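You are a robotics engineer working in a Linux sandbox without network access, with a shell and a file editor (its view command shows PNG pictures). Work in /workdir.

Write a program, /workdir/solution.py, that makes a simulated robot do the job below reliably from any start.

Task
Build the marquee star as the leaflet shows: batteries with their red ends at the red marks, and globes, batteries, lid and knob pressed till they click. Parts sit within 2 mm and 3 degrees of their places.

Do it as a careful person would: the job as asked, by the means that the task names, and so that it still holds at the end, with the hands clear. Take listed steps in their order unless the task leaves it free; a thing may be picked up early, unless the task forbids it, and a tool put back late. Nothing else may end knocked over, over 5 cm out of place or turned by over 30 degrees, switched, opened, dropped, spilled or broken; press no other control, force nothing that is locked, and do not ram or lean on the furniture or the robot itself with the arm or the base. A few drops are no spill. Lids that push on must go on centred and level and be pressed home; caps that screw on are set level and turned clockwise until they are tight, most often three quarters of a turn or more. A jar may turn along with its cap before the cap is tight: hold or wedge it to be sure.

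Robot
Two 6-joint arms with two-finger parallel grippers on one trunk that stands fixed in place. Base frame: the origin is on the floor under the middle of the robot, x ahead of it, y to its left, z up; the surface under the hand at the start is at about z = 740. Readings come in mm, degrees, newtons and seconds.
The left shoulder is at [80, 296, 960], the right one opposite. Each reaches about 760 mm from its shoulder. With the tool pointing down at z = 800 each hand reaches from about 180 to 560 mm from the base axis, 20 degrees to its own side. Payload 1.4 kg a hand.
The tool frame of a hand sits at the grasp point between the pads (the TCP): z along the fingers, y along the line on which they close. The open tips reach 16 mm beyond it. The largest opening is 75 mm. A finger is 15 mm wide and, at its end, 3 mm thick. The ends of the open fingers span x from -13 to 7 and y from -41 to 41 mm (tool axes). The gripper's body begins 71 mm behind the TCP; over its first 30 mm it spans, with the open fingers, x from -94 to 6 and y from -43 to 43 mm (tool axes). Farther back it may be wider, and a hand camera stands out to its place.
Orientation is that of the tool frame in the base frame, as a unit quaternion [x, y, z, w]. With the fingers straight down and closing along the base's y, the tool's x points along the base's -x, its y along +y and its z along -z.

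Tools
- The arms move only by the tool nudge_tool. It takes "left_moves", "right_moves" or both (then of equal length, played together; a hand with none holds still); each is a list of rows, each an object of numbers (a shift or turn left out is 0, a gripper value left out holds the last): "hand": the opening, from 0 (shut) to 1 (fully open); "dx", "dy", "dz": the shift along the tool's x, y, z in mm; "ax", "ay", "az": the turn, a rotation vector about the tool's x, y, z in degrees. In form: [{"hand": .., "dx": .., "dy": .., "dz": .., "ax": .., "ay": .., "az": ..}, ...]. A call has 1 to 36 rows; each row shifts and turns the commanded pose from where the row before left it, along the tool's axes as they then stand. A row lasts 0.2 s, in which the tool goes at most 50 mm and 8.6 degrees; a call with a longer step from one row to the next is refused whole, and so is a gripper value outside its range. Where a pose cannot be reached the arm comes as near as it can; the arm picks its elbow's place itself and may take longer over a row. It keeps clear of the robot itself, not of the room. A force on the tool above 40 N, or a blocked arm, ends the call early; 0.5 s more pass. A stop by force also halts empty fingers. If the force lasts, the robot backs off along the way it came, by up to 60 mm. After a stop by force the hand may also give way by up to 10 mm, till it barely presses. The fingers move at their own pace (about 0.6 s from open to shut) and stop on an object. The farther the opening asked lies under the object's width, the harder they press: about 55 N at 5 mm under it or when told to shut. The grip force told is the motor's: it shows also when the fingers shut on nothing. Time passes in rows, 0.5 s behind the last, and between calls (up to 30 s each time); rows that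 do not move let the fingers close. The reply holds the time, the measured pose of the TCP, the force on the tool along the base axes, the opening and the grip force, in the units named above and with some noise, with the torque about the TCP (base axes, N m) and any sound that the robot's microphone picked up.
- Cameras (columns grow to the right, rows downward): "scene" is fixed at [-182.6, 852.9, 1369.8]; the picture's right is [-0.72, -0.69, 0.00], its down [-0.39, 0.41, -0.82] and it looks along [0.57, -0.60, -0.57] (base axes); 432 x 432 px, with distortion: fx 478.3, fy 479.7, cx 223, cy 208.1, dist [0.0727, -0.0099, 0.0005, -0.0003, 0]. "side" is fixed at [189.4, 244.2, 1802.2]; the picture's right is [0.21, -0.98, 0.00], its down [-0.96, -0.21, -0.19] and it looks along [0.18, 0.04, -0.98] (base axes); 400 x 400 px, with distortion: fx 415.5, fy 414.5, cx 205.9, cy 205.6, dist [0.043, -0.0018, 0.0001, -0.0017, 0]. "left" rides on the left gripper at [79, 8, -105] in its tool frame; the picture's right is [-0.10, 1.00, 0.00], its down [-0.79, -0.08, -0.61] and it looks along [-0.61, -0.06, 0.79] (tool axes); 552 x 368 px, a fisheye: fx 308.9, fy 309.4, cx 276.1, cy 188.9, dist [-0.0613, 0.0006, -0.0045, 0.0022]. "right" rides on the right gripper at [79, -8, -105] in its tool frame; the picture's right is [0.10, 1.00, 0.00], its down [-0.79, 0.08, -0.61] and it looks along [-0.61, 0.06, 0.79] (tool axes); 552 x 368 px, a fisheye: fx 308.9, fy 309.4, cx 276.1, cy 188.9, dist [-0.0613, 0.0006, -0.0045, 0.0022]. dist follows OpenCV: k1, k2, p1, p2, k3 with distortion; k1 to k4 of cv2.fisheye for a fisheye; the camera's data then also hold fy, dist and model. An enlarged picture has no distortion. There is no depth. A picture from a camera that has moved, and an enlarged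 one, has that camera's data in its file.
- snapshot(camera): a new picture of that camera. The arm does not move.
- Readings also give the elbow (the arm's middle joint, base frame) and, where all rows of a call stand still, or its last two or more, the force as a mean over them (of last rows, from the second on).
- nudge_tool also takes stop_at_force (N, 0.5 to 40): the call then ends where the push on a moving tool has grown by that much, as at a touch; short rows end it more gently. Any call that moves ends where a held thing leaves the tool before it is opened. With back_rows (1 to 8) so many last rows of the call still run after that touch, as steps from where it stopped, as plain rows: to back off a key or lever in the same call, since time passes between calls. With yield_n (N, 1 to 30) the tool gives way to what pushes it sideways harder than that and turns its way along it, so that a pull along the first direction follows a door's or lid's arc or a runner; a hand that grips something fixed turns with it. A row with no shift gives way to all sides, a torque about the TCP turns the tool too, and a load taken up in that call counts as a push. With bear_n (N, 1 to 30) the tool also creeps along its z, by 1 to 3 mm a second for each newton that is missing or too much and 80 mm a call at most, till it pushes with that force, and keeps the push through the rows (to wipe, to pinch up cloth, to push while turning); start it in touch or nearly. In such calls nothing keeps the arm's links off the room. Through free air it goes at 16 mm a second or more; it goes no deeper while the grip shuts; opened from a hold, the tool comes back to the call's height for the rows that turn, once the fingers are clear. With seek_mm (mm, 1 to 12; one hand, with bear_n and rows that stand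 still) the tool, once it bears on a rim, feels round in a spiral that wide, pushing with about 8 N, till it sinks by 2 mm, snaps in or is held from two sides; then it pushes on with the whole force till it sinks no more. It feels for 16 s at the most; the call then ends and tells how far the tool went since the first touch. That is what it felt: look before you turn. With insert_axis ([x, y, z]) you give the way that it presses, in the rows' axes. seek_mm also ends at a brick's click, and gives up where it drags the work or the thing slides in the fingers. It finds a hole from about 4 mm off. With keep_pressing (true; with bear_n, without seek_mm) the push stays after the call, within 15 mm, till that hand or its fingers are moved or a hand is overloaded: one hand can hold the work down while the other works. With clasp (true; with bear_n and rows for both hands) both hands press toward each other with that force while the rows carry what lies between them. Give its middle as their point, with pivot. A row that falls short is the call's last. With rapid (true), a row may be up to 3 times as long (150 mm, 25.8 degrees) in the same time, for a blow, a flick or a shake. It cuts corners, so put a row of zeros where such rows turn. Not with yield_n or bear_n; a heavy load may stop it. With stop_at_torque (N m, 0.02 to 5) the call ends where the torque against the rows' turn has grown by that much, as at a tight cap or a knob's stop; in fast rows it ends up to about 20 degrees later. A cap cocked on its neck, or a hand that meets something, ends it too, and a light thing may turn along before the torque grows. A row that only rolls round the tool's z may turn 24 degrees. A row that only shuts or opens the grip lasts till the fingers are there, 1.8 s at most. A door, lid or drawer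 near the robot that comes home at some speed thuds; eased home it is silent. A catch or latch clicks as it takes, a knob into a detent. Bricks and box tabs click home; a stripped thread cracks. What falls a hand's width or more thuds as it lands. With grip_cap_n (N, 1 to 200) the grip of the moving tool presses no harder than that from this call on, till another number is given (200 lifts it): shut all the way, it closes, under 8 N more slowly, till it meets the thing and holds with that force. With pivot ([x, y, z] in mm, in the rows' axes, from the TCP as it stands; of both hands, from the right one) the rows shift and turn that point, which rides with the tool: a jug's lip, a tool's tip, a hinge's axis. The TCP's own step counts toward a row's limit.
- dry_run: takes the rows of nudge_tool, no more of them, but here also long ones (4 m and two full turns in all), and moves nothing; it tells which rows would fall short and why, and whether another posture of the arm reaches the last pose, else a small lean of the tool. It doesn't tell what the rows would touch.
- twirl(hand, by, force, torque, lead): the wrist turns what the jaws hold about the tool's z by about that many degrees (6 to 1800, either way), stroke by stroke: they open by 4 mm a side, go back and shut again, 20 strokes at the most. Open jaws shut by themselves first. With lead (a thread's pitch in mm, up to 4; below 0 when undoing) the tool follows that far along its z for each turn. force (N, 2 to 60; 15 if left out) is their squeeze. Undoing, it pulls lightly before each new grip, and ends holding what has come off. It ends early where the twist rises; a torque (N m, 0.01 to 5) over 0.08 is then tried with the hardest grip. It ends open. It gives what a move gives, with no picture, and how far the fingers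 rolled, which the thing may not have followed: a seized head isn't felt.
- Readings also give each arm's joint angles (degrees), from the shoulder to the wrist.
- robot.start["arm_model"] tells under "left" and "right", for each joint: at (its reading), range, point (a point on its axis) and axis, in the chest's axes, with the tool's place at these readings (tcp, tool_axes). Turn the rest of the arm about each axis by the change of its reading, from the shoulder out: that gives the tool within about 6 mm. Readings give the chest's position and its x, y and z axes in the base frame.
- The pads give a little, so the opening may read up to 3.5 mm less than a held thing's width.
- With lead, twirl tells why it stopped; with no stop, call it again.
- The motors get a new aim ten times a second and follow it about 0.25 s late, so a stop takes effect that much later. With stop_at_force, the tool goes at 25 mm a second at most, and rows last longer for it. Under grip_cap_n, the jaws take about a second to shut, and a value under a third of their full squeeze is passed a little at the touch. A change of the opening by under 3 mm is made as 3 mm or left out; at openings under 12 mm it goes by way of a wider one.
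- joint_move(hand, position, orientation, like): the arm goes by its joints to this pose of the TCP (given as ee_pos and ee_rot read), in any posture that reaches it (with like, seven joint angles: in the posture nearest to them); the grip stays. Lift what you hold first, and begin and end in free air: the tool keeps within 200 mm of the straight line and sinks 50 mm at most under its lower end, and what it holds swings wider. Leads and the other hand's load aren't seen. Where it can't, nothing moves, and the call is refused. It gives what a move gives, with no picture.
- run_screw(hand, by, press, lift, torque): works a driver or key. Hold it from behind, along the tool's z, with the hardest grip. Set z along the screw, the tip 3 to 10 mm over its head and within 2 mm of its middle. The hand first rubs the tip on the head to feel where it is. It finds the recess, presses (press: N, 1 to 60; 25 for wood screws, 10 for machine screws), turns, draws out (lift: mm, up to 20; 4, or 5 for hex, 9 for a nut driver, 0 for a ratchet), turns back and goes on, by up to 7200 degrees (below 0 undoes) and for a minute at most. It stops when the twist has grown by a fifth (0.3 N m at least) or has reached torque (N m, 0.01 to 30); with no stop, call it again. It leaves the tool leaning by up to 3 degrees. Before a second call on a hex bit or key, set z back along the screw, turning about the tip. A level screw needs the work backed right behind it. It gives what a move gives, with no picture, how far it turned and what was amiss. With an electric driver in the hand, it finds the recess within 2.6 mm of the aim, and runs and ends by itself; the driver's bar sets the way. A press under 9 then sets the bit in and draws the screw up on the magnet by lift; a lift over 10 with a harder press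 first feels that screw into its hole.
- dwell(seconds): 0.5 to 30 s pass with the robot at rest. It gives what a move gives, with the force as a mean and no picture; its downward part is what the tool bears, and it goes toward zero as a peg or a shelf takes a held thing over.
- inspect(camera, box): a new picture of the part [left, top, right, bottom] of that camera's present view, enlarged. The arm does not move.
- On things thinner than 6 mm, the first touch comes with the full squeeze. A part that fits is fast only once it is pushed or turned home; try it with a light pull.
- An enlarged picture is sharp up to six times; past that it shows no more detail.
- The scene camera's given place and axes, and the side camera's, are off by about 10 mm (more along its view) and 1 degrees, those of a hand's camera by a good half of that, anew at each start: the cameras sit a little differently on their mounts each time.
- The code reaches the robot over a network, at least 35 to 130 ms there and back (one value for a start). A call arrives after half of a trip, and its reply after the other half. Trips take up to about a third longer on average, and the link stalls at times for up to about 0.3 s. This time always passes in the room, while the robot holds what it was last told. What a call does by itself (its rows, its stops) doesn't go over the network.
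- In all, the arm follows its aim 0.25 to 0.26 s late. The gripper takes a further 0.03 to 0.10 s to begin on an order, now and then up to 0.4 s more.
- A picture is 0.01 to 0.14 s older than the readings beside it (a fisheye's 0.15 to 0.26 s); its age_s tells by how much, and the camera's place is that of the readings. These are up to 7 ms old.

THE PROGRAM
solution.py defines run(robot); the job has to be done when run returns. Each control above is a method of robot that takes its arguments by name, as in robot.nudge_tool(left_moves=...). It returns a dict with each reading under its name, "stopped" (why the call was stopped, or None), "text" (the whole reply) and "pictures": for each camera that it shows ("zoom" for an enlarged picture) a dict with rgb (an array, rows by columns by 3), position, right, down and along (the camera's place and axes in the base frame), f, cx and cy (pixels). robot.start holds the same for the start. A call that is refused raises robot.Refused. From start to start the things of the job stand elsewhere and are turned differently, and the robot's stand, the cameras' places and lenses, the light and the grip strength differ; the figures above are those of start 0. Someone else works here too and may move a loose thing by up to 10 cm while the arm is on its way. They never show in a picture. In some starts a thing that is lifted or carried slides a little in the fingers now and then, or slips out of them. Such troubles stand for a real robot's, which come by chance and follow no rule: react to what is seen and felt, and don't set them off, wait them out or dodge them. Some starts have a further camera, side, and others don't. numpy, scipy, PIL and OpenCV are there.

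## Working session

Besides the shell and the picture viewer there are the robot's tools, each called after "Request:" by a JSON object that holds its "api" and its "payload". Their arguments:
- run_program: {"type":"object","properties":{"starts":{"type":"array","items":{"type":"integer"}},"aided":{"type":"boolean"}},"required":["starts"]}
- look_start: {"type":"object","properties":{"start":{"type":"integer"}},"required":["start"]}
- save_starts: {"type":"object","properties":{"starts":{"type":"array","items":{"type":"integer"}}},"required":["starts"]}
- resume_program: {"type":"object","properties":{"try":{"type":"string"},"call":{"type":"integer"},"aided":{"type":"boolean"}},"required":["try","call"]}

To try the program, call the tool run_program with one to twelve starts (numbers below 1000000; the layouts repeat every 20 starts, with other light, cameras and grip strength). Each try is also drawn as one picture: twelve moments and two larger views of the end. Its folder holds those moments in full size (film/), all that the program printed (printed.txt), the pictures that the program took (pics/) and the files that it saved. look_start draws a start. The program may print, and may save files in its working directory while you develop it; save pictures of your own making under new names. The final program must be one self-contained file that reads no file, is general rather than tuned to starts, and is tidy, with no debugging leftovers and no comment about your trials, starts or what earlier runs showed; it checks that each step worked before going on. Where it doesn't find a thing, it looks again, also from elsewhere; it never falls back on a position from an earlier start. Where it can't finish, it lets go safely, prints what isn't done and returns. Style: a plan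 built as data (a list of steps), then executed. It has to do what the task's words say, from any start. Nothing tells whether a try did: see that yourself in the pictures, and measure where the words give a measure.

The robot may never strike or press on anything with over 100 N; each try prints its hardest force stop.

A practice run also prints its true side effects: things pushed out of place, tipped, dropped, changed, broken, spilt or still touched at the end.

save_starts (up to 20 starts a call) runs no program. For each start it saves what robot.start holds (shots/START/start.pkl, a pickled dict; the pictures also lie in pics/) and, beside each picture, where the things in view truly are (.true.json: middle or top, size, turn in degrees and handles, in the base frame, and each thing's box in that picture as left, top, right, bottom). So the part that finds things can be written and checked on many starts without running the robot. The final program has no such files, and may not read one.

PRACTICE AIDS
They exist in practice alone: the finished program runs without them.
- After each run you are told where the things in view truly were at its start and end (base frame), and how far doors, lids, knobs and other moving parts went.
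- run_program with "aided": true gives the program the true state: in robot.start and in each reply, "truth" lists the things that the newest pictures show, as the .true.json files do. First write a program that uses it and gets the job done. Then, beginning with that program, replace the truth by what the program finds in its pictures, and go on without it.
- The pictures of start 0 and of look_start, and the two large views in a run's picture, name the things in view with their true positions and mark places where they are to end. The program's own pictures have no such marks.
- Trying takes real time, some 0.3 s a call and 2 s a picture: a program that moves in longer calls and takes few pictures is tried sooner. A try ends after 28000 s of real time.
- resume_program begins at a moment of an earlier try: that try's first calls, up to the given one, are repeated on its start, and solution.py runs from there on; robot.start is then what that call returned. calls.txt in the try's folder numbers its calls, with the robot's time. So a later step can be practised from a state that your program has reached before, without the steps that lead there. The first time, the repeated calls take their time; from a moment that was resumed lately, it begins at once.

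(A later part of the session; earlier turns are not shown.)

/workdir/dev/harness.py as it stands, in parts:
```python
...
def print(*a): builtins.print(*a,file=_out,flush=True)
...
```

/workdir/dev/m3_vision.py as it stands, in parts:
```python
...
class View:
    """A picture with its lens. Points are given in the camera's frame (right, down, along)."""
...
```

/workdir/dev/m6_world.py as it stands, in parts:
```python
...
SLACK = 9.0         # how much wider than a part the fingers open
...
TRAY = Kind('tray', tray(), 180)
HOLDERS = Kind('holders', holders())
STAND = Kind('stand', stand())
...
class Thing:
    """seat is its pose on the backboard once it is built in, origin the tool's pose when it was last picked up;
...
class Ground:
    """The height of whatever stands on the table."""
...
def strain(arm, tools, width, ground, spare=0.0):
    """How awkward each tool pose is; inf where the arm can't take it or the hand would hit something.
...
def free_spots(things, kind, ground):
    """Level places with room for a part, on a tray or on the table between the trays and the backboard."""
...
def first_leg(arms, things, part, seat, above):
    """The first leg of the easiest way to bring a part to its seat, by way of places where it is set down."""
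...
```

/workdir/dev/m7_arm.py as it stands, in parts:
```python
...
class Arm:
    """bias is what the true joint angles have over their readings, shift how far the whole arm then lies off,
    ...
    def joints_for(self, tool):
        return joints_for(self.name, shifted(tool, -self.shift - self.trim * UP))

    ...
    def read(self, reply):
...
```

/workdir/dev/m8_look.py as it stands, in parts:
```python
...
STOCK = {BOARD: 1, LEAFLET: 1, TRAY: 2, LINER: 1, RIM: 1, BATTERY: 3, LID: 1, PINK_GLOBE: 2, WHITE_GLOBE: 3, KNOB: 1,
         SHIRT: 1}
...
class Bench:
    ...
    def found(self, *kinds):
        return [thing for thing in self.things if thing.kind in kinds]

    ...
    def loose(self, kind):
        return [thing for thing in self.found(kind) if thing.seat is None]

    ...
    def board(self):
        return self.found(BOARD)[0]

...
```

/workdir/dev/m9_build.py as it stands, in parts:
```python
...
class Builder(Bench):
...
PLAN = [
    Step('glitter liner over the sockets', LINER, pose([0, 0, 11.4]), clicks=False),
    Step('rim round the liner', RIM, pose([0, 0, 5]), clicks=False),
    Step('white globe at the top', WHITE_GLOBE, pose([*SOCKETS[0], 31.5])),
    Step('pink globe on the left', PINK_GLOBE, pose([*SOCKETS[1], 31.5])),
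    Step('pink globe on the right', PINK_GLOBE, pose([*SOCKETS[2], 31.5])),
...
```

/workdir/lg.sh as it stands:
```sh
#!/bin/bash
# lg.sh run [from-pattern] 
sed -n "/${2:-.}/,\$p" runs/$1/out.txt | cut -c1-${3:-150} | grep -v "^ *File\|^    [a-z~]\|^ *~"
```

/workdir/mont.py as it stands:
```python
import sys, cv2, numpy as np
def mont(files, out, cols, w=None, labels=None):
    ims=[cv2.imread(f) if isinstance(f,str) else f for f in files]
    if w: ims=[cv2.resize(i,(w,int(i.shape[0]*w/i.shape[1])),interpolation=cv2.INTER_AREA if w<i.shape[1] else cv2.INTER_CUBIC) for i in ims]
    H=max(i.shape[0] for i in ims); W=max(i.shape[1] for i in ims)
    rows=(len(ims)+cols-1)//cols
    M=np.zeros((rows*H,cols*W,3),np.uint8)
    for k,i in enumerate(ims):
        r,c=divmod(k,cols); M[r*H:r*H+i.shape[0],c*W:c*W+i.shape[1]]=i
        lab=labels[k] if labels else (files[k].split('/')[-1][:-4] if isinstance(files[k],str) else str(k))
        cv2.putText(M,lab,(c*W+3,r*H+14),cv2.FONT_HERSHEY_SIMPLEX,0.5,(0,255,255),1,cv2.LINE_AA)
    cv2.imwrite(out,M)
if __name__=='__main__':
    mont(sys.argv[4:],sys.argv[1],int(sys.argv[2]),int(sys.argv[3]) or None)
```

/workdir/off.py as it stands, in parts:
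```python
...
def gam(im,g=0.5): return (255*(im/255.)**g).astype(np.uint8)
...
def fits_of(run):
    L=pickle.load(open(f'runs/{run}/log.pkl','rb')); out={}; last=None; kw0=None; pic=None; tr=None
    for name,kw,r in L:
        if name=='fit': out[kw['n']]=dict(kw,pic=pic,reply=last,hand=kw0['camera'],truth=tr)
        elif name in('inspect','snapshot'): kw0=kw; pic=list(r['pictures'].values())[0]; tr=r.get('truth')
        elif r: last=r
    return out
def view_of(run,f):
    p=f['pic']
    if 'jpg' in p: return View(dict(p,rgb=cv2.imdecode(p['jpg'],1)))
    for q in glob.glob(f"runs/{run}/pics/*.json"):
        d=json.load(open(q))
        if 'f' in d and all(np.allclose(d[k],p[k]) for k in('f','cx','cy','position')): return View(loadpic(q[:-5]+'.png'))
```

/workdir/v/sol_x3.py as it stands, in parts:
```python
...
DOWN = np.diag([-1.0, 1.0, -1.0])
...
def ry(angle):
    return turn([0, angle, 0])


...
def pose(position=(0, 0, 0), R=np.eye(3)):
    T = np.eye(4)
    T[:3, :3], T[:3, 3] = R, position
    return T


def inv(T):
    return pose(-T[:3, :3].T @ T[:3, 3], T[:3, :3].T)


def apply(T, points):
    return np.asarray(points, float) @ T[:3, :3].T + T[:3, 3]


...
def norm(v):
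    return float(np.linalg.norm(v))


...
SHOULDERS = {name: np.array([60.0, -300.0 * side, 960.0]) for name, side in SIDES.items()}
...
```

```bash
cd /workdir && cut -c1-170 runs/026_start0/out.txt
```

```text
   1    1.6 far joints [13.   62.33 57.84 37.84 90.    0.  ]
   4   10.9 bear start [ 1.53 -0.25  0.46] moved [ 0.35  0.11 -3.17] dq [ 0.01  0.28  0.21 -0.58 -0.    0.  ] F [-0.1  -0.33  1.33]
   7   17.3 plumb start [ 0.79  0.66 -0.23] moved [ -0.36  -0.42 -11.09] dq [-0.05  0.93  0.8  -1.71 -0.02  0.  ] F [0.22 0.05 1.1 ]
  10   23.1 bear start [-2.3  -0.91 -1.65] moved [ 0.38  0.09 -4.22] dq [ 0.01  0.51  0.   -0.5  -0.    0.  ] F [-2.28 -0.17  1.42]
  13   29.5 plumb start [ 2.04 -1.15 -0.18] moved [ 1.33  0.9  -9.62] dq [ 0.09  1.15  0.03 -1.29  0.   -0.  ] F [ 0.22 -0.36  1.5 ]
  16   35.3 bear start [-1.64  0.9  -1.49] moved [ 0.5   0.16 -3.68] dq [ 0.02  0.44  0.02 -0.5  -0.    0.  ] F [-2.24 -0.39  1.31]
  19   41.7 plumb start [ 3.62 -0.86  2.65] moved [  0.36  -0.14 -10.13] dq [-0.01  1.23 -0.06 -0.98  0.   -0.  ] F [-3.16  0.11  0.9 ]
  22   47.6 bear start [-0.07  0.28 -0.64] moved [ 0.61  0.41 -1.77] dq [ 0.05  0.03  0.41 -0.71  0.02 -0.  ] F [-0.45 -0.34  1.12]
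  25   54.0 plumb start [ 0.64 -1.34 -0.74] moved [ -1.16   1.24 -11.78] dq [ 0.11  1.22  0.3  -1.11 -0.    0.2 ] F [-1.37 -0.61  0.4 ]
  28   59.6 bear start [-1.43 -0.1  -4.05] moved [ 0.18 -0.21 -0.2 ] dq [-0.02  0.02  0.02 -0.08  0.01 -0.  ] F [-1.74 -0.42 -0.4 ]
  31   65.3 bear start [1.87 0.15 2.25] moved [-1.07 -0.34 -2.57] dq [-0.03  0.1   0.38 -0.32  0.01 -0.  ] F [-4.32 -0.03  0.9 ]
  34   70.9 bear start [ 1.48 -0.56  0.01] moved [ 0.14  0.24 -2.34] dq [ 0.02  0.26  0.04 -0.29 -0.01  0.  ] F [ 0.1  -0.02  1.4 ]
  37   76.5 bear start [ 0.51 -1.06  0.3 ] moved [ 0.15  0.31 -2.03] dq [ 0.04  0.24 -0.   -0.23  0.02 -0.  ] F [ 0.32 -0.38  1.6 ]
  40   82.1 bear start [ 0.52 -0.25  0.97] moved [-0.16 -0.13 -1.29] dq [-0.01  0.15 -0.   -0.08  0.   -0.  ] F [-0.31 -0.03  0.5 ]
  43   87.7 bear start [-0.87  1.01 -1.57] moved [ 0.76 -0.16 -0.55] dq [-0.02  0.06  0.04 -0.29  0.   -0.  ] F [ 1.28 -1.12  1.8 ]
  45   93.1 near joints [ 9.83 43.37 94.55 42.08 90.    9.83]
  48  101.5 bear start [0.18 0.2  0.24] moved [ 0.28  0.03 -1.31] dq [ 0.    0.2  -0.01 -0.21 -0.    0.  ] F [-0.93 -0.1   0.9 ]
  51  108.0 plumb start [-0.44 -0.72 -0.99] moved [ 0.45  0.87 -9.28] dq [ 0.12  1.28  0.17 -1.42 -0.01  0.1 ] F [ 1.04 -0.41  1.9 ]
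  54  113.8 bear start [-0.36  0.79 -0.64] moved [ 0.29  0.11 -1.38] dq [ 0.02  0.21 -0.01 -0.21 -0.01  0.  ] F [-1.03 -0.17  1.18]
  57  120.2 plumb start [0.52 0.49 0.21] moved [ -0.55   0.07 -10.06] dq [ 0.01  1.23  0.48 -1.63 -0.    0.  ] F [ 1.16 -0.33  0.7 ]
  60  126.0 bear start [ 1.83 -0.72 -0.48] moved [ 0.13 -0.02 -1.97] dq [-0.    0.28  0.01 -0.28  0.   -0.  ] F [-0.33 -0.46  1.1 ]
  63  132.4 plumb start [-0.12 -1.08  0.5 ] moved [ 0.49  0.2  -9.43] dq [ 0.03  1.25  0.25 -1.52  0.03  0.09] F [-0.67 -0.28  1.1 ]
  66  138.2 bear start [-0.91 -0.62  0.56] moved [ 0.45  0.29 -2.22] dq [ 0.06  0.31  0.02 -0.39  0.02 -0.01] F [-0.35 -0.6   1.2 ]
  69  144.8 plumb start [-0.57 -0.06 -0.83] moved [-0.11  0.08 -9.66] dq [ 0.01  1.1   0.59 -1.81 -0.    0.  ] F [-0.9   0.07  1.  ]
  72  150.4 bear start [ 0.09 -0.14  0.61] moved [-0.27  0.21 -1.24] dq [ 0.03  0.08  0.19 -0.3  -0.01  0.  ] F [0.02 0.1  1.2 ]
  75  155.9 bear start [ 0.35 -0.21 -1.53] moved [-0.15  0.56 -2.14] dq [ 0.08  0.33 -0.   -0.22  0.01  0.1 ] F [-0.23 -0.16  1.3 ]
  78  161.6 bear start [0.01 0.3  0.51] moved [-0.31 -0.11 -1.31] dq [-0.02  0.15  0.09 -0.18  0.01 -0.  ] F [-0.22 -0.06  1.  ]
  81  167.2 bear start [-0.12 -1.44 -0.77] moved [ 0.2   0.22 -1.33] dq [ 0.02  0.13  0.1  -0.31 -0.01  0.1 ] F [ 0.   -0.51  0.1 ]
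  84  172.9 bear start [ 0.34 -0.47  0.11] moved [-1.2  -0.1  -2.43] dq [ 0.02  0.2   0.32 -0.38  0.09  0.  ] F [-1.21 -0.48  0.8 ]
  87  178.5 bear start [ 0.69 -0.41 -0.28] moved [ 0.14  0.23 -1.4 ] dq [ 0.03  0.21  0.   -0.2  -0.01  0.  ] F [-0.04 -0.2   1.3 ]
real 188.9413616657257 cpu 1.23005829
```

```bash
cd /workdir && cat >> off.py <<'E'
def note(*a,**k): pass
def bench_of(f):
    st=pickle.load(open(f'runs/{f}.pkl','rb')); K={k.name:k for k in [*STOCK,HOLDERS,STAND]}
    b=Builder.__new__(Builder); b.things=[]; b.lost=[]; b.arms=[]; b.cleared=True
    for n,p,s in st['things']: t=Thing(K[n],p); t.seat=s; b.things.append(t)
    for d in st['arms']:
        a=Arm.__new__(Arm); vars(a).update(d); a.lens=View.__new__(View); vars(a.lens).update(d['lens']); a.load=None; b.arms.append(a)
    return b
E
cat > tp.py <<'E'
exec(open('off.py').read())
for f,i in (('022_start0/c6',6),('022_start6/c6',6),('022_start4/c5',5),('022_start4/c6',6)):
    b=bench_of(f); step=PLAN[i]; seat=b.board.place@step.seat
    for part in b.loose(step.kind):
        g=Ground([t for t in b.things if t is not part]); kind=part.kind
        tr=[t for t in b.found(TRAY)]; loc=min((apply(inv(t.place),part.position) for t in tr),key=norm)
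        print(f,part.position,'axis',part.place[:3,2],'in tray',loc,'R',[round(norm((part.position-SHOULDERS[a.name])[:2])) for a in b.arms])
        for sp in (1,0.5,0):
            print('  spare',sp,[ (int(np.isfinite(c).sum()),round(c.min(),1)) for a in b.arms for P in (part.place,seat) for c in [strain(a,P@kind.twins[:,None]@kind.grasps,24.6+SLACK,g,sp)]],'spots',len(free_spots(b.things,kind,g)))
        print('  leg',first_leg(b.arms,b.things,part,seat,0).cost)
for lean in (0,15,30,45):
    print(lean,[ (R,int(joints_for('left',pose([60+R,300,780],ry(-lean)@DOWN))[2])) for R in range(420,660,30)])
E
python3 tp.py; ./lg.sh 022_start3 "held thing left" 200 | head -24;  ./lg.sh 022_start0 "DONE 5" 200 | head -14; ./lg.sh 022_start6 "DONE 5" 200 | head -14
```

```text
022_start0/c6 [559.21 -65.45 755.17] axis [-0.77 -0.63 -0.1 ] in tray [ -82.29 -124.2    15.17] R [619, 552]
  spare 1 [(0, np.float64(inf)), (470, np.float64(0.1)), (0, np.float64(inf)), (18, np.float64(3.6))] spots 17
  spare 0.5 [(0, np.float64(inf)), (523, np.float64(0.1)), (0, np.float64(inf)), (23, np.float64(3.6))] spots 17
  spare 0 [(0, np.float64(inf)), (617, np.float64(0.1)), (3, np.float64(2.4)), (39, np.float64(3.6))] spots 17
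  leg inf
022_start6/c6 [ 29.89 697.45 750.3 ] axis [-0.21 -0.98  0.  ] in tray [311.25 436.79  10.3 ] R [399, 998]
  spare 1 [(0, np.float64(inf)), (378, np.float64(0.1)), (0, np.float64(inf)), (250, np.float64(1.6))] spots 37
  spare 0.5 [(0, np.float64(inf)), (417, np.float64(0.1)), (0, np.float64(inf)), (281, np.float64(1.6))] spots 37
  spare 0 [(0, np.float64(inf)), (494, np.float64(0.1)), (0, np.float64(inf)), (339, np.float64(1.6))] spots 37
  leg inf
022_start4/c5 [147.74  40.63 749.23] axis [0.87 0.5  0.  ] in tray [121.38 277.55   9.23] R [274, 352]
  spare 1 [(0, np.float64(inf)), (445, np.float64(0.1)), (0, np.float64(inf)), (8, np.float64(5.2))] spots 29
  spare 0.5 [(0, np.float64(inf)), (503, np.float64(0.1)), (0, np.float64(inf)), (8, np.float64(5.2))] spots 29
  spare 0 [(0, np.float64(inf)), (597, np.float64(0.1)), (0, np.float64(inf)), (19, np.float64(3.6))] spots 29
  leg inf
022_start4/c5 [ 534.97 -162.34  753.04] axis [ 0.98  0.21 -0.05] in tray [ -91.78 -104.17   13.04] R [663, 495]
  spare 1 [(0, np.float64(inf)), (445, np.float64(0.1)), (0, np.float64(inf)), (8, np.float64(5.2))] spots 30
  spare 0.5 [(0, np.float64(inf)), (503, np.float64(0.1)), (0, np.float64(inf)), (8, np.float64(5.2))] spots 30
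  spare 0 [(0, np.float64(inf)), (597, np.float64(0.1)), (0, np.float64(inf)), (19, np.float64(3.6))] spots 30
  leg inf
022_start4/c6 [ 534.97 -162.34  753.04] axis [ 0.98  0.21 -0.05] in tray [ -91.78 -104.17   13.04] R [663, 495]
  spare 1 [(0, np.float64(inf)), (450, np.float64(0.1)), (0, np.float64(inf)), (26, np.float64(2.4))] spots 32
  spare 0.5 [(0, np.float64(inf)), (503, np.float64(0.1)), (0, np.float64(inf)), (34, np.float64(2.4))] spots 32
  spare 0 [(0, np.float64(inf)), (596, np.float64(0.1)), (0, np.float64(inf)), (57, np.float64(2.4))] spots 32
  leg inf
0 [(420, 73), (450, 58), (480, 34), (510, 13), (540, 13), (570, 13), (600, 13), (630, 13)]
15 [(420, 97), (450, 86), (480, 74), (510, 60), (540, 38), (570, 13), (600, 13), (630, 13)]
30 [(420, 116), (450, 107), (480, 98), (510, 88), (540, 76), (570, 62), (600, 42), (630, 13)]
45 [(420, 132), (450, 124), (480, 116), (510, 107), (540, 98), (570, 87), (600, 76), (630, 61)]
 218  521.1 REPLY stopped in row 34 (right hand): the held thing left the tool; the commanded pose is now the measured one
pink globe on the right: stopped in row 34 (right hand): the held thing left the tool; the commanded pose is now the measured one
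 220  521.1 neck 33.0 tilt 177 bearing 9 upright 5.4 rival 13.4
 220  521.1 confirm pink globe True share 1.00 length 90 hue 0.06 at [ 463.38 -269.31  758.23] [f078]
 220  521.1 LEG pink globe on the right: left cost inf last True w 24.6 take [ 470.84 -268.13  763.13] z [-0.83 -0.13 -0.54] put [514.1   53.49 765.63] z [-0.02 -0.86  0.5 ]
pink globe on the right: no hand can get at the pink globe
 222  521.1 neck 32.9 tilt 177 bearing 12 upright 8.0 rival 14.0
 222  521.1 confirm pink globe True share 0.99 length 90 hue 0.06 at [ 463.3  -269.34  758.31] [f079]
 222  521.1 LEG pink globe on the right: left cost inf last True w 24.6 take [ 470.68 -267.77  763.21] z [-0.82 -0.17 -0.54] put [514.1   53.49 765.63] z [-0.02 -0.86  0.5 ]
pink globe on the right: no hand can get at the pink globe
 224  521.1 neck 33.0 tilt 177 bearing 0 upright 8.6 rival 13.3
 224  521.1 confirm pink globe True share 1.00 length 90 hue 0.06 at [ 463.35 -269.36  758.29] [f080]
 224  521.1 LEG pink globe on the right: left cost inf last True w 24.6 take [ 470.9  -269.36  763.19] z [-0.84  0.   -0.54] put [514.1   53.49 765.63] z [-0.02 -0.86  0.5 ]
pink globe on the right: no hand can get at the pink globe
 226  521.1 neck 33.0 tilt 177 bearing 0 upright 6.8 rival 16.1
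 226  521.1 confirm pink globe True share 1.00 length 90 hue 0.06 at [ 463.36 -269.38  758.3 ] [f081]
 226  521.1 LEG pink globe on the right: left cost inf last True w 24.6 take [ 470.91 -269.38  763.2 ] z [-0.84  0.   -0.54] put [514.1   53.49 765.63] z [-0.02 -0.86  0.5 ]
pink globe on the right: no hand can get at the pink globe
 228  521.1 neck 8.8 tilt 81 bearing 285 upright 0.7 rival 6.1
 228  521.1 confirm pink globe False share 0.22 length 67 hue 0.15 at [ 490.45 -265.09  752.25] [f082]
 229  521.1 neck 33.0 tilt 177 bearing 3 upright 6.6 rival 15.4
 229  521.1 confirm pink globe True share 0.99 length 90 hue 0.06 at [ 463.38 -269.41  758.3 ] [f083]
 229  521.1 LEG pink globe on the right: left cost inf last True w 24.6 take [ 470.92 -269.01  763.2 ] z [-0.84 -0.04 -0.54] put [514.1   53.49 765.63] z [-0.02 -0.86  0.5 ]
pink globe on the right: no hand can get at the pink globe
 479 1180.4 DONE 5 white globe at the lower left
 480 1181.4 CHECKPOINT c6
 480 1181.4 LEG white globe at the lower right: left cost inf last True w 24.6 take [562.06 -63.15 763.39] z [-0.32 -0.26 -0.91] put [416.48 251.71 767.21] z [-0.16 -0.85  0.5 ]
white globe at the lower right: no hand can get at the white globe
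 483 1190.9 look from right [ 484.89 -149.05  852.92] for ['white globe']
 485 1190.9 neck 25.1 tilt 96 bearing 219 upright 7.5 rival 13.1
 485 1190.9 confirm white globe True share 0.99 length 91 hue 0.03 at [553.52 -68.78 753.08] [f150]
 485 1190.9 LEG white globe at the lower right: left cost inf last True w 24.6 take [556.37 -66.48 761.3 ] z [-0.32 -0.26 -0.91] put [416.48 251.71 767.21] z [-0.16 -0.85  0.5 ]
white globe at the lower right: no hand can get at the white globe
 487 1190.9 neck 25.1 tilt 96 bearing 219 upright 8.5 rival 13.7
 487 1190.9 confirm white globe True share 0.99 length 91 hue 0.02 at [553.37 -68.86 753.14] [f151]
 487 1190.9 LEG white globe at the lower right: left cost inf last True w 24.6 take [556.22 -66.56 761.36] z [-0.32 -0.26 -0.91] put [416.48 251.71 767.21] z [-0.16 -0.85  0.5 ]
white globe at the lower right: no hand can get at the white globe
 489 1190.9 neck 25.0 tilt 96 bearing 219 upright 8.7 rival 13.0
 494 1254.2 DONE 5 white globe at the lower left
 495 1255.2 CHECKPOINT c6
 495 1255.2 LEG white globe at the lower right: left cost inf last True w 24.6 take [ 30.83 701.85 758.09] z [-0.1  -0.49 -0.87] put [470.03  39.75 766.72] z [-0.07 -0.86  0.5 ]
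white globe at the lower right: no hand can get at the white globe
 497 1255.2 neck 15.2 tilt 93 bearing 0 upright 8.0 rival 12.2
 497 1255.2 confirm white globe False share 0.24 length 85 hue 0.23 at [314.17 312.54 753.58] [f167]
 498 1255.2 neck 17.8 tilt 90 bearing 87 upright 10.1 rival 14.0
 498 1255.2 confirm white globe False share 0.23 length 30 hue 0.23 at [485.19 144.48 751.27] [f168]
 499 1255.2 neck 15.0 tilt 90 bearing 0 upright 5.3 rival 12.6
 499 1255.2 confirm white globe False share 0.32 length 68 hue 0.23 at [306.15 325.03 750.09] [f169]
 500 1263.4 look from left [211.28 557.93 847.39] for ['white globe']
 502 1263.4 neck 15.8 tilt 90 bearing 183 upright 9.5 rival 14.3
 502 1263.4 confirm white globe False share 0.42 length 95 hue 0.43 at [201.11 296.22 752.31] [f170]
 503 1263.4 neck 16.9 tilt 87 bearing 315 upright 8.6 rival 15.8
```

```bash
cd /workdir && grep -h "confirm .*globe True" runs/022_start*/out.txt | cut -c1-130 | awk '{print}' | sort -k8 -n | head -14; grep "LEG\|True\|look from" runs/022_start6/out.txt | tail -32 | cut -c1-130 | head -20
```

```text
  69  132.6 confirm white globe True share 0.71 length 87 hue 0.06 at [147.74  40.63 749.23] [f045]
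  76  159.8 confirm white globe True share 0.71 length 94 hue 0.08 at [ 29.89 697.45 750.3 ] [f046]
 318  777.4 confirm pink globe True share 0.74 length 92 hue 0.03 at [442.87   1.25 765.33] [f113]
 289  689.3 confirm pink globe True share 0.79 length 89 hue 0.06 at [443.13  -0.51 765.35] [f105]
  53  101.7 confirm pink globe True share 0.80 length 93 hue 0.03 at [ 514.12 -120.8   757.99] [f033]
  70  141.4 confirm white globe True share 0.87 length 91 hue 0.01 at [ 610.5  -107.21  761.77] [f043]
  47  101.1 confirm white globe True share 0.89 length 95 hue 0.12 at [470.12  -3.79 751.08] [f027]
  66  134.9 confirm white globe True share 0.89 length 92 hue 0.06 at [ 515.59 -138.65  759.53] [f041]
  54  111.2 confirm pink globe True share 0.92 length 90 hue 0.08 at [460.    -1.07 755.55] [f032]
  52  101.7 confirm pink globe True share 0.93 length 88 hue 0.04 at [ 494.69 -217.12  760.13] [f032]
  54  110.4 confirm pink globe True share 0.94 length 92 hue 0.04 at [540.87  -4.88 761.01] [f032]
  71  141.4 confirm white globe True share 0.94 length 93 hue 0.08 at [ 565.64 -357.56  754.19] [f044]
 562 1355.1 confirm white globe True share 0.95 length 89 hue 0.06 at [ 598.29 -165.87  756.45] [f204]
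 582 1355.1 confirm white globe True share 0.95 length 90 hue 0.05 at [ 597.46 -166.61  755.93] [f216]
 530 1307.7 look from left [236.84 447.71 940.32] for ['white globe']
 535 1314.5 look from left [277.76 222.23 851.52] for ['white globe']
 540 1321.0 look from left [416.79 171.9  939.05] for ['white globe']
 544 1331.2 look from right [ 419.04 -167.68  853.74] for ['white globe']
 549 1342.7 look from left [482.3  452.26 853.73] for ['white globe']
 555 1355.1 look from right [ 435.1  -297.87  942.5 ] for ['white globe']
 559 1355.1 confirm white globe True share 0.97 length 91 hue 0.05 at [ 598.33 -165.92  756.77] [f202]
 559 1355.1 LEG white globe at the lower right: left cost inf last True w 24.6 take [ 599.55 -166.62  765.66] z [-0.14  0.08 -0.99
 562 1355.1 confirm white globe True share 0.95 length 89 hue 0.06 at [ 598.29 -165.87  756.45] [f204]
 562 1355.1 LEG white globe at the lower right: left cost inf last True w 24.6 take [ 599.91 -166.8   765.25] z [-0.18  0.1  -0.98
 565 1355.1 confirm white globe True share 0.98 length 88 hue 0.05 at [ 596.71 -167.17  758.07] [f206]
 565 1355.1 LEG white globe at the lower right: left cost inf last True w 24.6 take [ 598.42 -167.93  766.88] z [-0.19  0.08 -0.98
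 568 1355.1 confirm white globe True share 0.97 length 90 hue 0.06 at [ 597.81 -166.31  756.48] [f208]
 568 1355.1 LEG white globe at the lower right: left cost inf last True w 24.6 take [ 599.43 -167.25  765.29] z [-0.18  0.1  -0.98
 570 1355.1 confirm white globe True share 0.96 length 89 hue 0.06 at [ 597.9  -166.15  756.13] [f209]
 570 1355.1 LEG white globe at the lower right: left cost inf last True w 24.6 take [ 599.52 -167.09  764.93] z [-0.18  0.1  -0.98
 573 1355.1 confirm white globe True share 0.97 length 90 hue 0.06 at [ 597.6  -166.41  756.36] [f211]
 573 1355.1 LEG white globe at the lower right: left cost inf last True w 24.6 take [ 598.82 -167.11  765.25] z [-0.14  0.08 -0.99
 575 1355.1 confirm white globe True share 0.96 length 90 hue 0.05 at [ 597.02 -166.95  756.86] [f212]
 575 1355.1 LEG white globe at the lower right: left cost inf last True w 24.6 take [ 598.64 -167.88  765.66] z [-0.18  0.1  -0.98
```

```bash
cd /workdir && grep -n "not in the hand" -B8 runs/022_start1/out.txt | head -22 | cut -c1-190; grep "held battery" runs/022_start1/out.txt | cut -c1-60,150-| tail -3;  python3 mont.py v/a.png 4 380 runs/022_start4/f045.jpg runs/022_start6/f046.jpg runs/022_start0/f113.jpg runs/022_start0/f105.jpg
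```

```text
406- 373  879.6 board share 0.73 length 770 off [ 0.13 -0.15 -1.95 -0.09  0.04 -0.04] [f136]
407- 374  879.6 held battery share 0.83 length 76 off [ 0.03 -0.35  0.16 -0.17  0.89  0.47] in tool [-0.46 -0.05 11.26] [f137]
408- 374  879.6 seat share 0.60 length 398 off [-0.05  0.1  -0.1  -0.02 -0.01  0.02] [f138]
409- 374  879.6 put changes by [ 0.56  0.15  1.13  0.66 -0.01  0.56] cost 1.0 miss [ 0.3   1.14 38.61] turn 0.9
410- 375  883.9    settle 0 [-1.07  0.57 -0.18] turn 0.44
411- 376  886.5    settle 1 [ 0.24 -0.14 -0.15] turn 0.14
412- 377  886.5 held battery share 0.06 length 91 off [ 0.9   0.94  0.59  0.5  -0.1   0.13] in tool [-1.34 -0.95 10.59] [f139]
413- 377  886.5 slipped? share 0.01 length 63 off [ -0.91  -0.05  -1.26 -21.09   0.32  -0.2 ] [f140]
414:lower battery: the battery is not in the hand as it should be
--
425- 391  921.3 board share 0.71 length 742 off [ 0.14 -0.1  -1.58 -0.07  0.03 -0.  ] [f142]
426- 392  921.3 board widely share 0.68 length 736 off [ 0.69 -0.37 -2.   -0.19 -0.16 -0.11] [f143]
427- 393  921.3 held battery share 0.97 length 92 off [ 0.14  0.63 -0.15  0.18  0.61  0.47] in tool [-0.62 -0.1  13.27] [f144]
428- 393  921.3 seat share 0.63 length 398 off [-0.13  0.18 -0.08 -0.02 -0.01  0.04] [f145]
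429- 393  921.3 put changes by [ 0.56  0.17 -1.56  0.74  0.09  0.57] cost 0.5 miss [ 0.51  0.96 36.12] turn 0.9
430- 394  928.5    settle 0 [ 0.16 -0.61  0.  ] turn 0.22
431- 395  928.5 held battery share 0.08 length 78 off [ 0.   -0.05 -0.02  0.12 -0.2   0.36] in tool [-0.57 -0.11 13.29] [f146]
432- 395  928.5 slipped? share 0.08 length 76 off [ 0.12 -0.16 -0.14 20.65 -0.83  1.08] [f147]
433:lower battery: the battery is not in the hand as it should be
--
444- 409  963.5 board share 0.72 length 780 off [ 0.1  -0.17 -1.74 -0.07 -0.01 -0.06] [f149]
445- 410  963.5 held battery share 0.81 length 67 off [-0.01  0.35  0.14 -0.09  1.06  0.22] in tool [-0.24 -0.04 10.34] [f150]
 575 1347.7 held battery share 0.09 length 85 off [ 0.82 -0.
 591 1382.4 held battery share 0.96 length 94 off [ 0.06 -0.
 595 1394.7 held battery share 0.09 length 73 off [ 0.   -0.
```

View /workdir/v/a.png

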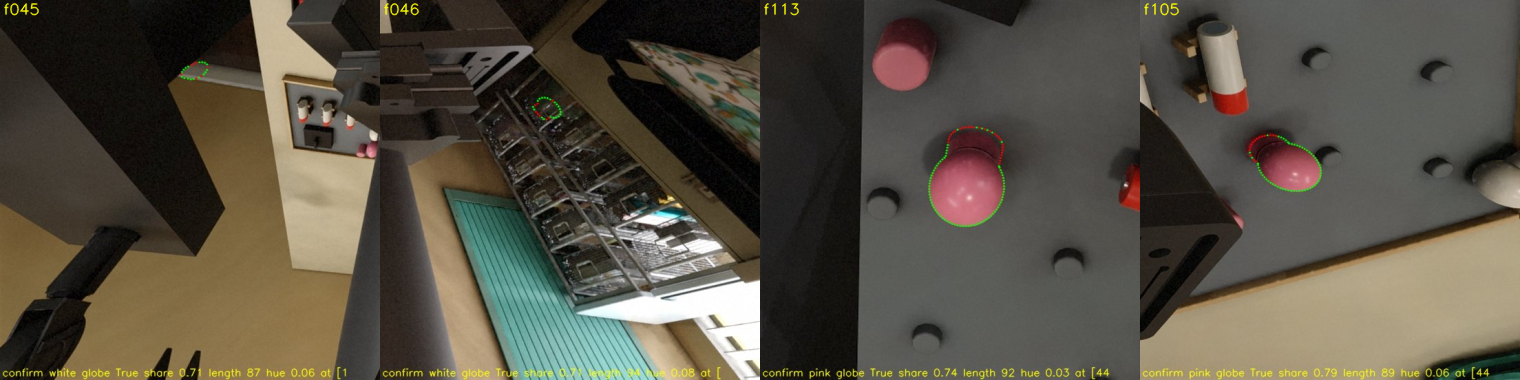

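```bash
cd /workdir && grep -n "held white globe share 0.[0-4]" runs/022_start6/out.txt | cut -c1-160; grep -n "slipped" runs/022_start[02346]/out.txt | cut -c1-160 | head; python3 mont.py v/a.png 3 500 runs/022_start1/f1{37,39,46}.jpg
```

```text
194: 166  371.8 held white globe share 0.00 length 0 off [0. 0. 0. 0. 0. 0.] in tool [-0.56  0.01 12.38]
209: 181  413.8 held white globe share 0.00 length 0 off [0. 0. 0. 0. 0. 0.] in tool [-1.36  0.02 12.49]
224: 196  454.1 held white globe share 0.31 length 9 off [ 1.88  0.02 -0.34  0.48  0.37  0.38] in tool [ 1.15  1.5  13.27] [f081]
239: 211  494.0 held white globe share 0.00 length 0 off [0. 0. 0. 0. 0. 0.] in tool [ 0.44  0.   13.  ]
runs/022_start0/out.txt:195: 162  350.4 slipped? share 0.63 length 63 off [-0.08  0.14 -0.37 -0.71 -0.54 -1.84] [f073]
runs/022_start0/out.txt:240: 198  443.1 slipped? share 0.65 length 64 off [ 0.34 -0.09 -0.99 -0.54 -0.46 -2.08] [f084]
runs/022_start0/out.txt:518: 468 1160.9 slipped? share 0.65 length 64 off [-0.34 -0.95 -0.59  2.72 -1.56  0.73] [f146]
runs/022_start2/out.txt:199: 165  373.5 slipped? share 0.77 length 58 off [ -0.1    0.52  -0.57 -17.49 -10.69  -0.43] [f078]
runs/022_start3/out.txt:146: 128  275.2 slipped? share 0.71 length 72 off [  0.03  -0.04  -0.53 -10.53   6.4    0.93] [f061]
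runs/022_start4/out.txt:167: 153  331.4 slipped? share 0.65 length 62 off [ 5.31  1.09  0.57 -5.44 21.56  2.11] [f078]
runs/022_start4/out.txt:391: 340  782.6 slipped? share 0.66 length 70 off [ 0.54  0.13  0.42  0.3  -1.9   0.56] [f140]
runs/022_start6/out.txt:195: 166  371.8 slipped? share 0.00 length 0 off [  0.05  -0.11   0.5  -17.99  -8.75   0.01]
runs/022_start6/out.txt:210: 181  413.8 slipped? share 0.00 length 0 off [ -0.05   0.07   0.69 -16.19 -11.74   0.03]
runs/022_start6/out.txt:225: 196  454.1 slipped? share 0.35 length 16 off [ 2.12 -1.86 -7.6  23.55 19.61  0.58] [f082]
```

View /workdir/v/a.png

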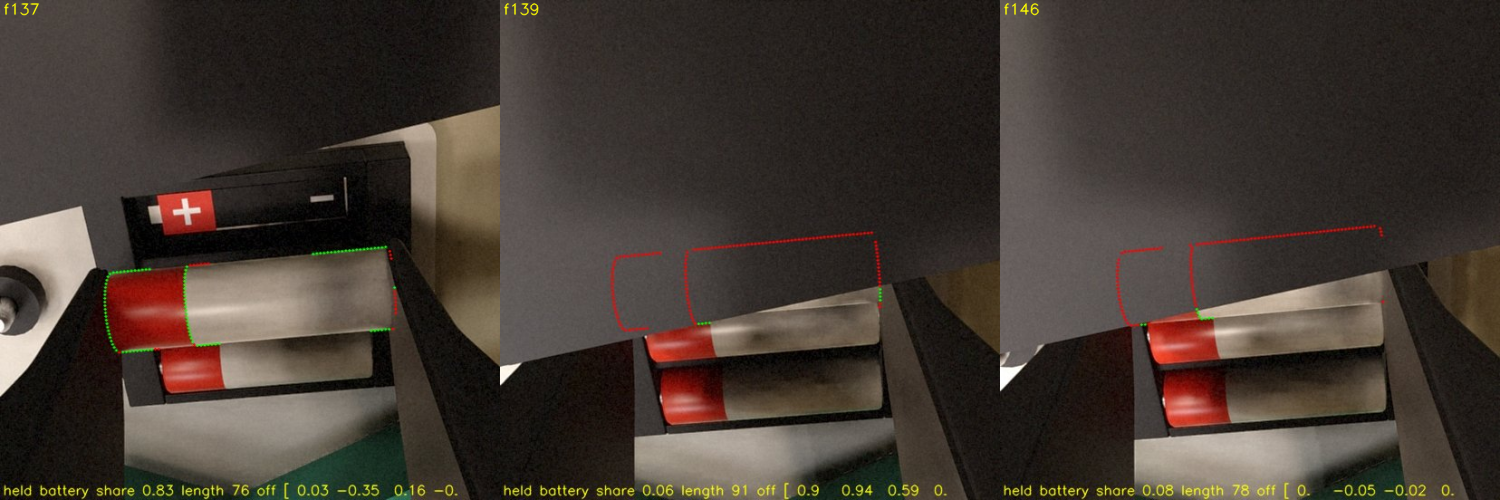

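```bash
cd /workdir && cat > tq.py <<'E'
exec(open('off.py').read())
F=fits_of('022_start1')
for n in (136,137,139):
    f=F[n]; r=f['reply']; print(n,f['camera'][:3,3],f['camera'][:3,2],f['place'][:3,3],r['left_joint angles'],r['left_ee_pos'])
ims=[cv2.resize(gam(view_of('022_start1',F[n]).image,0.5)[:,:,::-1],(600,600)) for n in (136,)]
ims.append(cv2.resize(gam(cv2.imread('shots/1/pics/000_scene.png'),0.5),(600,600)))
mont(ims,'v/a.png',2,labels=['136','scene'])
E
python3 tq.py; grep -m1 -A0 "row 6" runs/022_start0/out.txt | cut -c1-400; grep "LEG white globe at the lower left" runs/022_start0/out.txt | cut -c1-200; ./lg.sh 022_start0 "row 6" 170 | head -3;  grep -m1 -B14 "row 6" runs/022_start0/out.txt | cut -c1-170
```

```text
136 [147.36 213.22 914.97] [ 0.51 -0.14 -0.85] [351.79 157.91 738.05] [28.8, 10.9, 0.0, 139.1, 35.7, 86.9, 21.7] [205.5, 190.9, 803.2]
137 [147.36 213.22 914.97] [ 0.51 -0.14 -0.85] [210.46 192.98 791.41] [28.8, 10.9, 0.0, 139.1, 35.7, 86.9, 21.7] [205.5, 190.9, 803.2]
139 [147.88 214.33 888.59] [ 0.51 -0.15 -0.85] [211.22 190.77 765.73] [28.7, 16.1, 0.0, 141.0, 28.3, 86.2, 20.9] [205.3, 190.1, 777.3]
 366  908.1 REPLY left hand out of reach, approached as far as the arm can: row 6 (row 6: the arm would meet the robot's body; short by 4.0 mm and 5.0 degrees)
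 347  855.4 LEG white globe at the lower left: left cost 14.3 last False w 24.6 take [505.1  124.09 768.12] z [ 0.    0.31 -0.95] put [326.2  186.2  763.89] z [-0.18 -0.18 -0.97]
 360  891.8 LEG white globe at the lower left: left cost 6.4 last False w 24.6 take [318.11 175.68 760.07] z [ 0.54  0.54 -0.65] put [319.4  180.14 767.99] z [ 0.38  0.32 -0.87]
 373  924.4 LEG white globe at the lower left: left cost 6.8 last False w 24.6 take [318.97 178.25 760.52] z [ 0.49  0.54 -0.69] put [319.4  180.14 767.99] z [ 0.38  0.32 -0.87]
 387  959.3 LEG white globe at the lower left: left cost 6.8 last False w 24.6 take [322.29 176.82 760.67] z [ 0.45  0.56 -0.7 ] put [319.4  180.14 767.99] z [ 0.38  0.32 -0.87]
 401  993.9 LEG white globe at the lower left: left cost 6.8 last False w 24.6 take [328.57 171.57 760.73] z [ 0.45  0.55 -0.7 ] put [319.4  180.14 767.99] z [ 0.38  0.32 -0.87]
 415 1028.9 LEG white globe at the lower left: left cost 6.7 last False w 24.6 take [328.1  171.51 760.6 ] z [ 0.48  0.54 -0.69] put [319.4  180.14 767.99] z [ 0.38  0.32 -0.87]
 428 1061.3 LEG white globe at the lower left: left cost 7.0 last False w 24.6 take [331.51 168.62 760.16] z [ 0.51  0.56 -0.66] put [319.4  180.14 767.99] z [ 0.38  0.32 -0.87]
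 438 1073.9 LEG white globe at the lower left: right cost 6.8 last False w 24.6 take [330.02 171.2  762.39] z [ 0.51  0.57 -0.64] put [363.86 107.4  773.99] z [-0.32  0.38 -0.87]
 456 1127.4 LEG white globe at the lower left: left cost 0.1 last True w 24.6 take [361.27 112.03 775.55] z [ 0.04 -0.08 -1.  ] put [427.49 305.03 783.31] z [ 0.05  0.06 -1.  ]
 366  908.1 REPLY left hand out of reach, approached as far as the arm can: row 6 (row 6: the arm would meet the robot's body; short by 4.0 mm and 5.0 degrees)
white globe at the lower left: the arm fell short
 369  916.3    settle 0 [ 0.03  0.53 -1.36] turn 0.43
 352  871.2 lifted width 22.8 force [ 1.8 -1.5 -0.8]
 355  881.0 held white globe share 0.88 length 76 off [-2.76 -0.55  0.5   1.1  -0.69  0.49] in tool [0.96 0.09 9.35] [f123]
 355  881.0 set-down changes by [-0.84 -0.02  2.64  0.3  -0.76 -1.11] costs [0.57 0.62 0.67 0.73] tilt 90
 356  884.4    settle 0 [-0.49 -1.6  -0.5 ] turn 0.46
 357  886.0    touch 4.6 force [0.3 0.  2.9]
 358  887.6    touch 0.4 force [-1.6  0.8  4.8]
 358  887.6 set down miss [ 0.6  -1.89  1.46] force [-1.6  0.8  4.8]
 360  891.8 LEG white globe at the lower left: left cost 6.4 last False w 24.6 take [318.11 175.68 760.07] z [ 0.54  0.54 -0.65] put [319.4  180.14 767.99] z [ 0.38  0.32
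 362  898.0 neck 4.7 tilt 90 bearing 228 upright -2.4 rival 0.3
 362  898.0 sight white globe share 0.83 length 78 off [-1.89 -1.53  0.26 -3.04  0.1   9.75] at [323.59 182.78 754.42] axis [-0.67 -0.74  0.  ] error -2.1 hue 0.25 [f124]
 362  898.0 take changes by [ 0.22  0.7  -0.18 -2.31 -0.37 -1.94] cost 5.2
 363  901.9    settle 0 [ 1.07 -1.04 -0.08] turn 0.59
 364  903.6 gripped width 23.2 for 24.6 miss [ 0.69  0.1  -1.14] force [-0.28  0.59  1.09]
 365  906.2 lifted width 23.2 force [ 0.9  0.6 -1. ]
 366  908.1 REPLY left hand out of reach, approached as far as the arm can: row 6 (row 6: the arm would meet the robot's body; short by 4.0 mm and 5.0 degrees)
```

View /workdir/v/a.png

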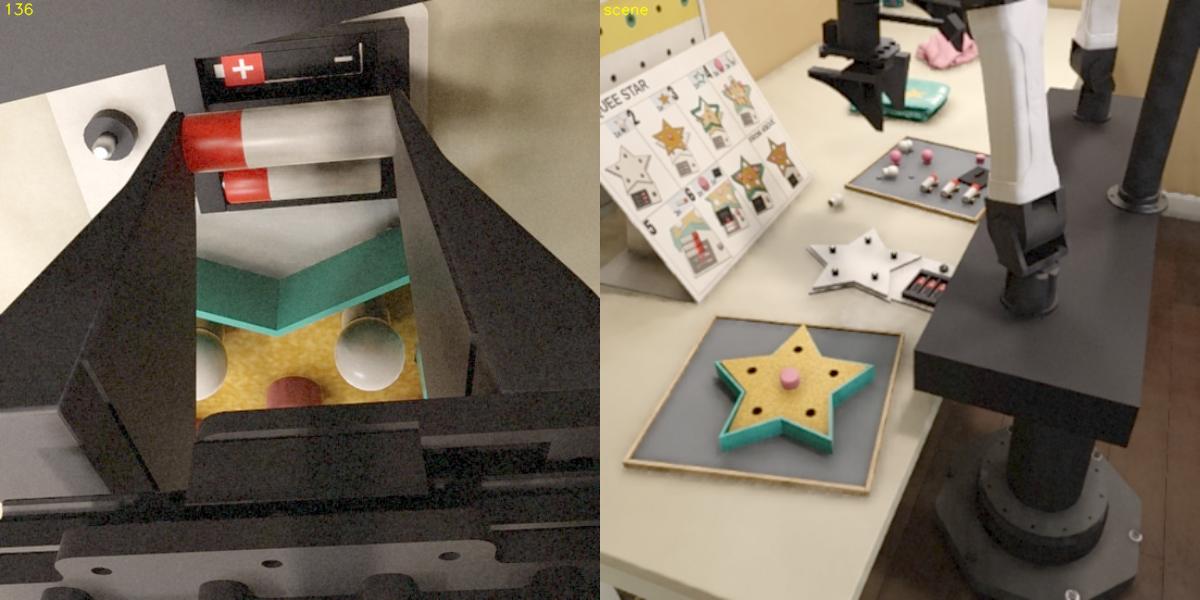

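```bash
cd /workdir && ./lg.sh 022_start2 "DONE 1" 165 | sed -n '3,4p;9,62p' | grep -v "neck\|settle [1-3]" 
```

```text
 121  235.0 LEG white globe at the top: left cost 4.0 last True w 24.6 take [ 477.58 -144.38  771.43] z [ 0.39 -0.42 -0.82] put [539.46  94.45 779.51] z [-0.04 -0.58
 126  265.2 sight white globe share 1.00 length 67 off [-3.28 -1.08 -2.63  0.    0.    0.  ] at [ 482.1  -146.87  760.97] axis [0. 0. 1.] error 2.6 hue 0.07 [f062]
 126  265.2 sight white globe share 1.00 length 70 off [-3.24 -1.08 -0.01  0.    0.    0.  ] at [ 482.14 -146.85  763.59] axis [0. 0. 1.] error 0.0 hue 0.06 [f063]
 126  265.2 take changes by [ 2.29 -1.08 -2.29  0.    0.   -0.  ] cost 4.7
 127  269.4    settle 0 [-0.59 -0.88 -1.14] turn 0.20
 128  271.1 gripped width 23.0 for 24.6 miss [-0.66 -1.14 -1.83] force [-0.2  -0.29  1.5 ]
 129  273.7 lifted width 23.0 force [-0.1 -0.9 -0.8]
 131  278.5 board share 0.87 length 1216 off [-0.59 -2.08 -1.62 -0.52  0.05 -0.04] [f064]
 132  278.5 held white globe share 0.88 length 75 off [ 1.35  0.2  -0.65  0.58  1.5   0.3 ] in tool [-1.94  0.19 10.23] [f065]
 132  278.5 seat share 0.78 length 50 off [ 0.31 -0.58  0.03 -0.01  0.02 -0.16] [f066]
 132  278.5 put changes by [ 2.78  2.26 -1.32  0.19 -1.59 -0.17] cost 3.9 miss [ 2.39  2.59 42.34] turn 1.6
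 133  282.4    settle 0 [ 0.53 -0.14  1.16] turn 0.29
 134  282.4 held white globe share 0.86 length 72 off [ 0.18  0.04 -0.1  -0.51  2.15 -0.13] in tool [-1.99  0.23 10.43] [f067]
 134  282.4 seat share 0.59 length 41 off [-0.87 -0.07 -0.56 -0.01  0.08  0.14] [f068]
 134  282.4 put changes by [ 0.45 -0.08 -0.11 -0.33 -2.15  0.39] cost 4.2 miss [ 0.53 -0.64 13.08] turn 1.9
 135  285.6    settle 0 [-0.95 -0.78 -3.88] turn 0.49
 139  296.6    settle 4 [-1.11 -0.21 -0.88] turn 0.27
 140  296.6 held white globe share 0.80 length 59 off [-0.07  0.02 -0.01 -0.29  1.39 -0.1 ] in tool [-1.93  0.25 10.38] [f069]
 140  296.6 seat share 0.62 length 43 off [-0.45 -0.19 -0.42 -0.01  0.04  0.07] [f070]
 140  296.6 put changes by [ 0.22  0.22  0.73 -0.2  -1.42  0.24] cost inf miss [-1.01 -1.24 11.54] turn 1.3
 141  299.8    settle 0 [-1.64 -1.51 -2.1 ] turn 0.38
 144  305.3 held white globe share 0.80 length 62 off [-0.01 -0.03  0.02  0.16 -0.13 -0.13] in tool [-1.94  0.22 10.36] [f071]
 144  305.3 seat share 0.68 length 42 off [-0.41 -0.2  -0.34 -0.01 -0.    0.01] [f072]
 144  305.3 put changes by [ 0.    0.31  0.54  0.1   0.13 -0.12] cost inf miss [-0.55 -0.43 12.69] turn 0.2
 145  307.5 down miss [1.98 2.13 8.  ] force [-3.7 -3.6  4.7]
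 146  308.8 bear miss [2.38 0.98 6.88] force [-2.5  -2.11  6.5 ]
 147  325.5 REPLY the right tool went since the first touch: [0.1, 0.4, -0.3]
 147  325.5 sought miss [4.65 1.1  5.51] force [-1.39 -1.94  9.16]
 148  326.9 relaxed miss [4.87 0.94 5.68] force [-0.46 -0.06  9.11]
 150  328.4 board share 0.75 length 428 off [ 1.92  2.97 -5.25 -1.01 -0.59  0.06] [f073]
 151  328.4 held white globe share 0.90 length 43 off [-0.37 -0.02  0.09  0.65  1.79  0.32] in tool [-3.71  0.38 12.62] [f074]
 151  328.4 seat share 0.85 length 14 off [ 0.12 -0.43 -0.4   0.02 -0.06  0.09] [f075]
 151  328.4 put changes by [ 5.44 -3.15 -0.55  0.23 -0.97 -0.27] cost inf miss [ 2.12  3.46 10.07] turn 6.1
white globe at the top: the white globe sits awkwardly in the hand
 154  340.7    settle 0 [ 0.08 -0.38 -0.61] turn 0.40
 155  342.3    touch 4.2 force [-0.3 -0.5  1.6]
 156  343.8    touch 0.5 force [-1.6 -1.4  4.3]
 156  343.8 set down miss [4.2  0.28 1.96] force [-1.6 -1.4  4.3]
 158  348.5 LEG white globe at the top: right cost 5.1 last False w 24.6 take [ 488.58 -145.92  775.6 ] z [ 0.  0. -1.] put [462.  -86.  775.6] z [ 0.  0. -1.]
 160  362.1 sight white globe share 0.77 length 79 off [ -0.35  -4.94   1.21   0.     0.   129.  ] at [ 488.23 -150.85  764.81] axis [0. 0. 1.] error -1.2 hue 0.03 [
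 160  362.1 take changes by [ 4.76 -1.36  0.    0.    0.    0.  ] cost 3.0
 161  365.9    settle 0 [-0.53 -0.27 -0.5 ] turn 0.37
 162  367.7 gripped width 23.0 for 24.6 miss [-0.41 -0.14 -0.68] force [-0.85 -0.52  0.57]
 163  370.2 lifted width 23.0 force [ 0.3  0.8 -1.1]
 165  373.5 held white globe share 0.55 length 68 off [-0.14  0.56 -0.51 -1.99  1.27 -0.  ] in tool [ 0.11  0.09 12.01] [f077]
 165  373.5 slipped? share 0.77 length 58 off [ -0.1    0.52  -0.57 -17.49 -10.69  -0.43] [f078]
 165  373.5 set-down changes by [-4.27 -0.15  0.71 -0.18 20.41  0.  ] costs [ inf  inf 0.85 0.  ] tilt 0
 166  377.4    settle 0 [0.21 1.32 1.75] turn 0.24
```

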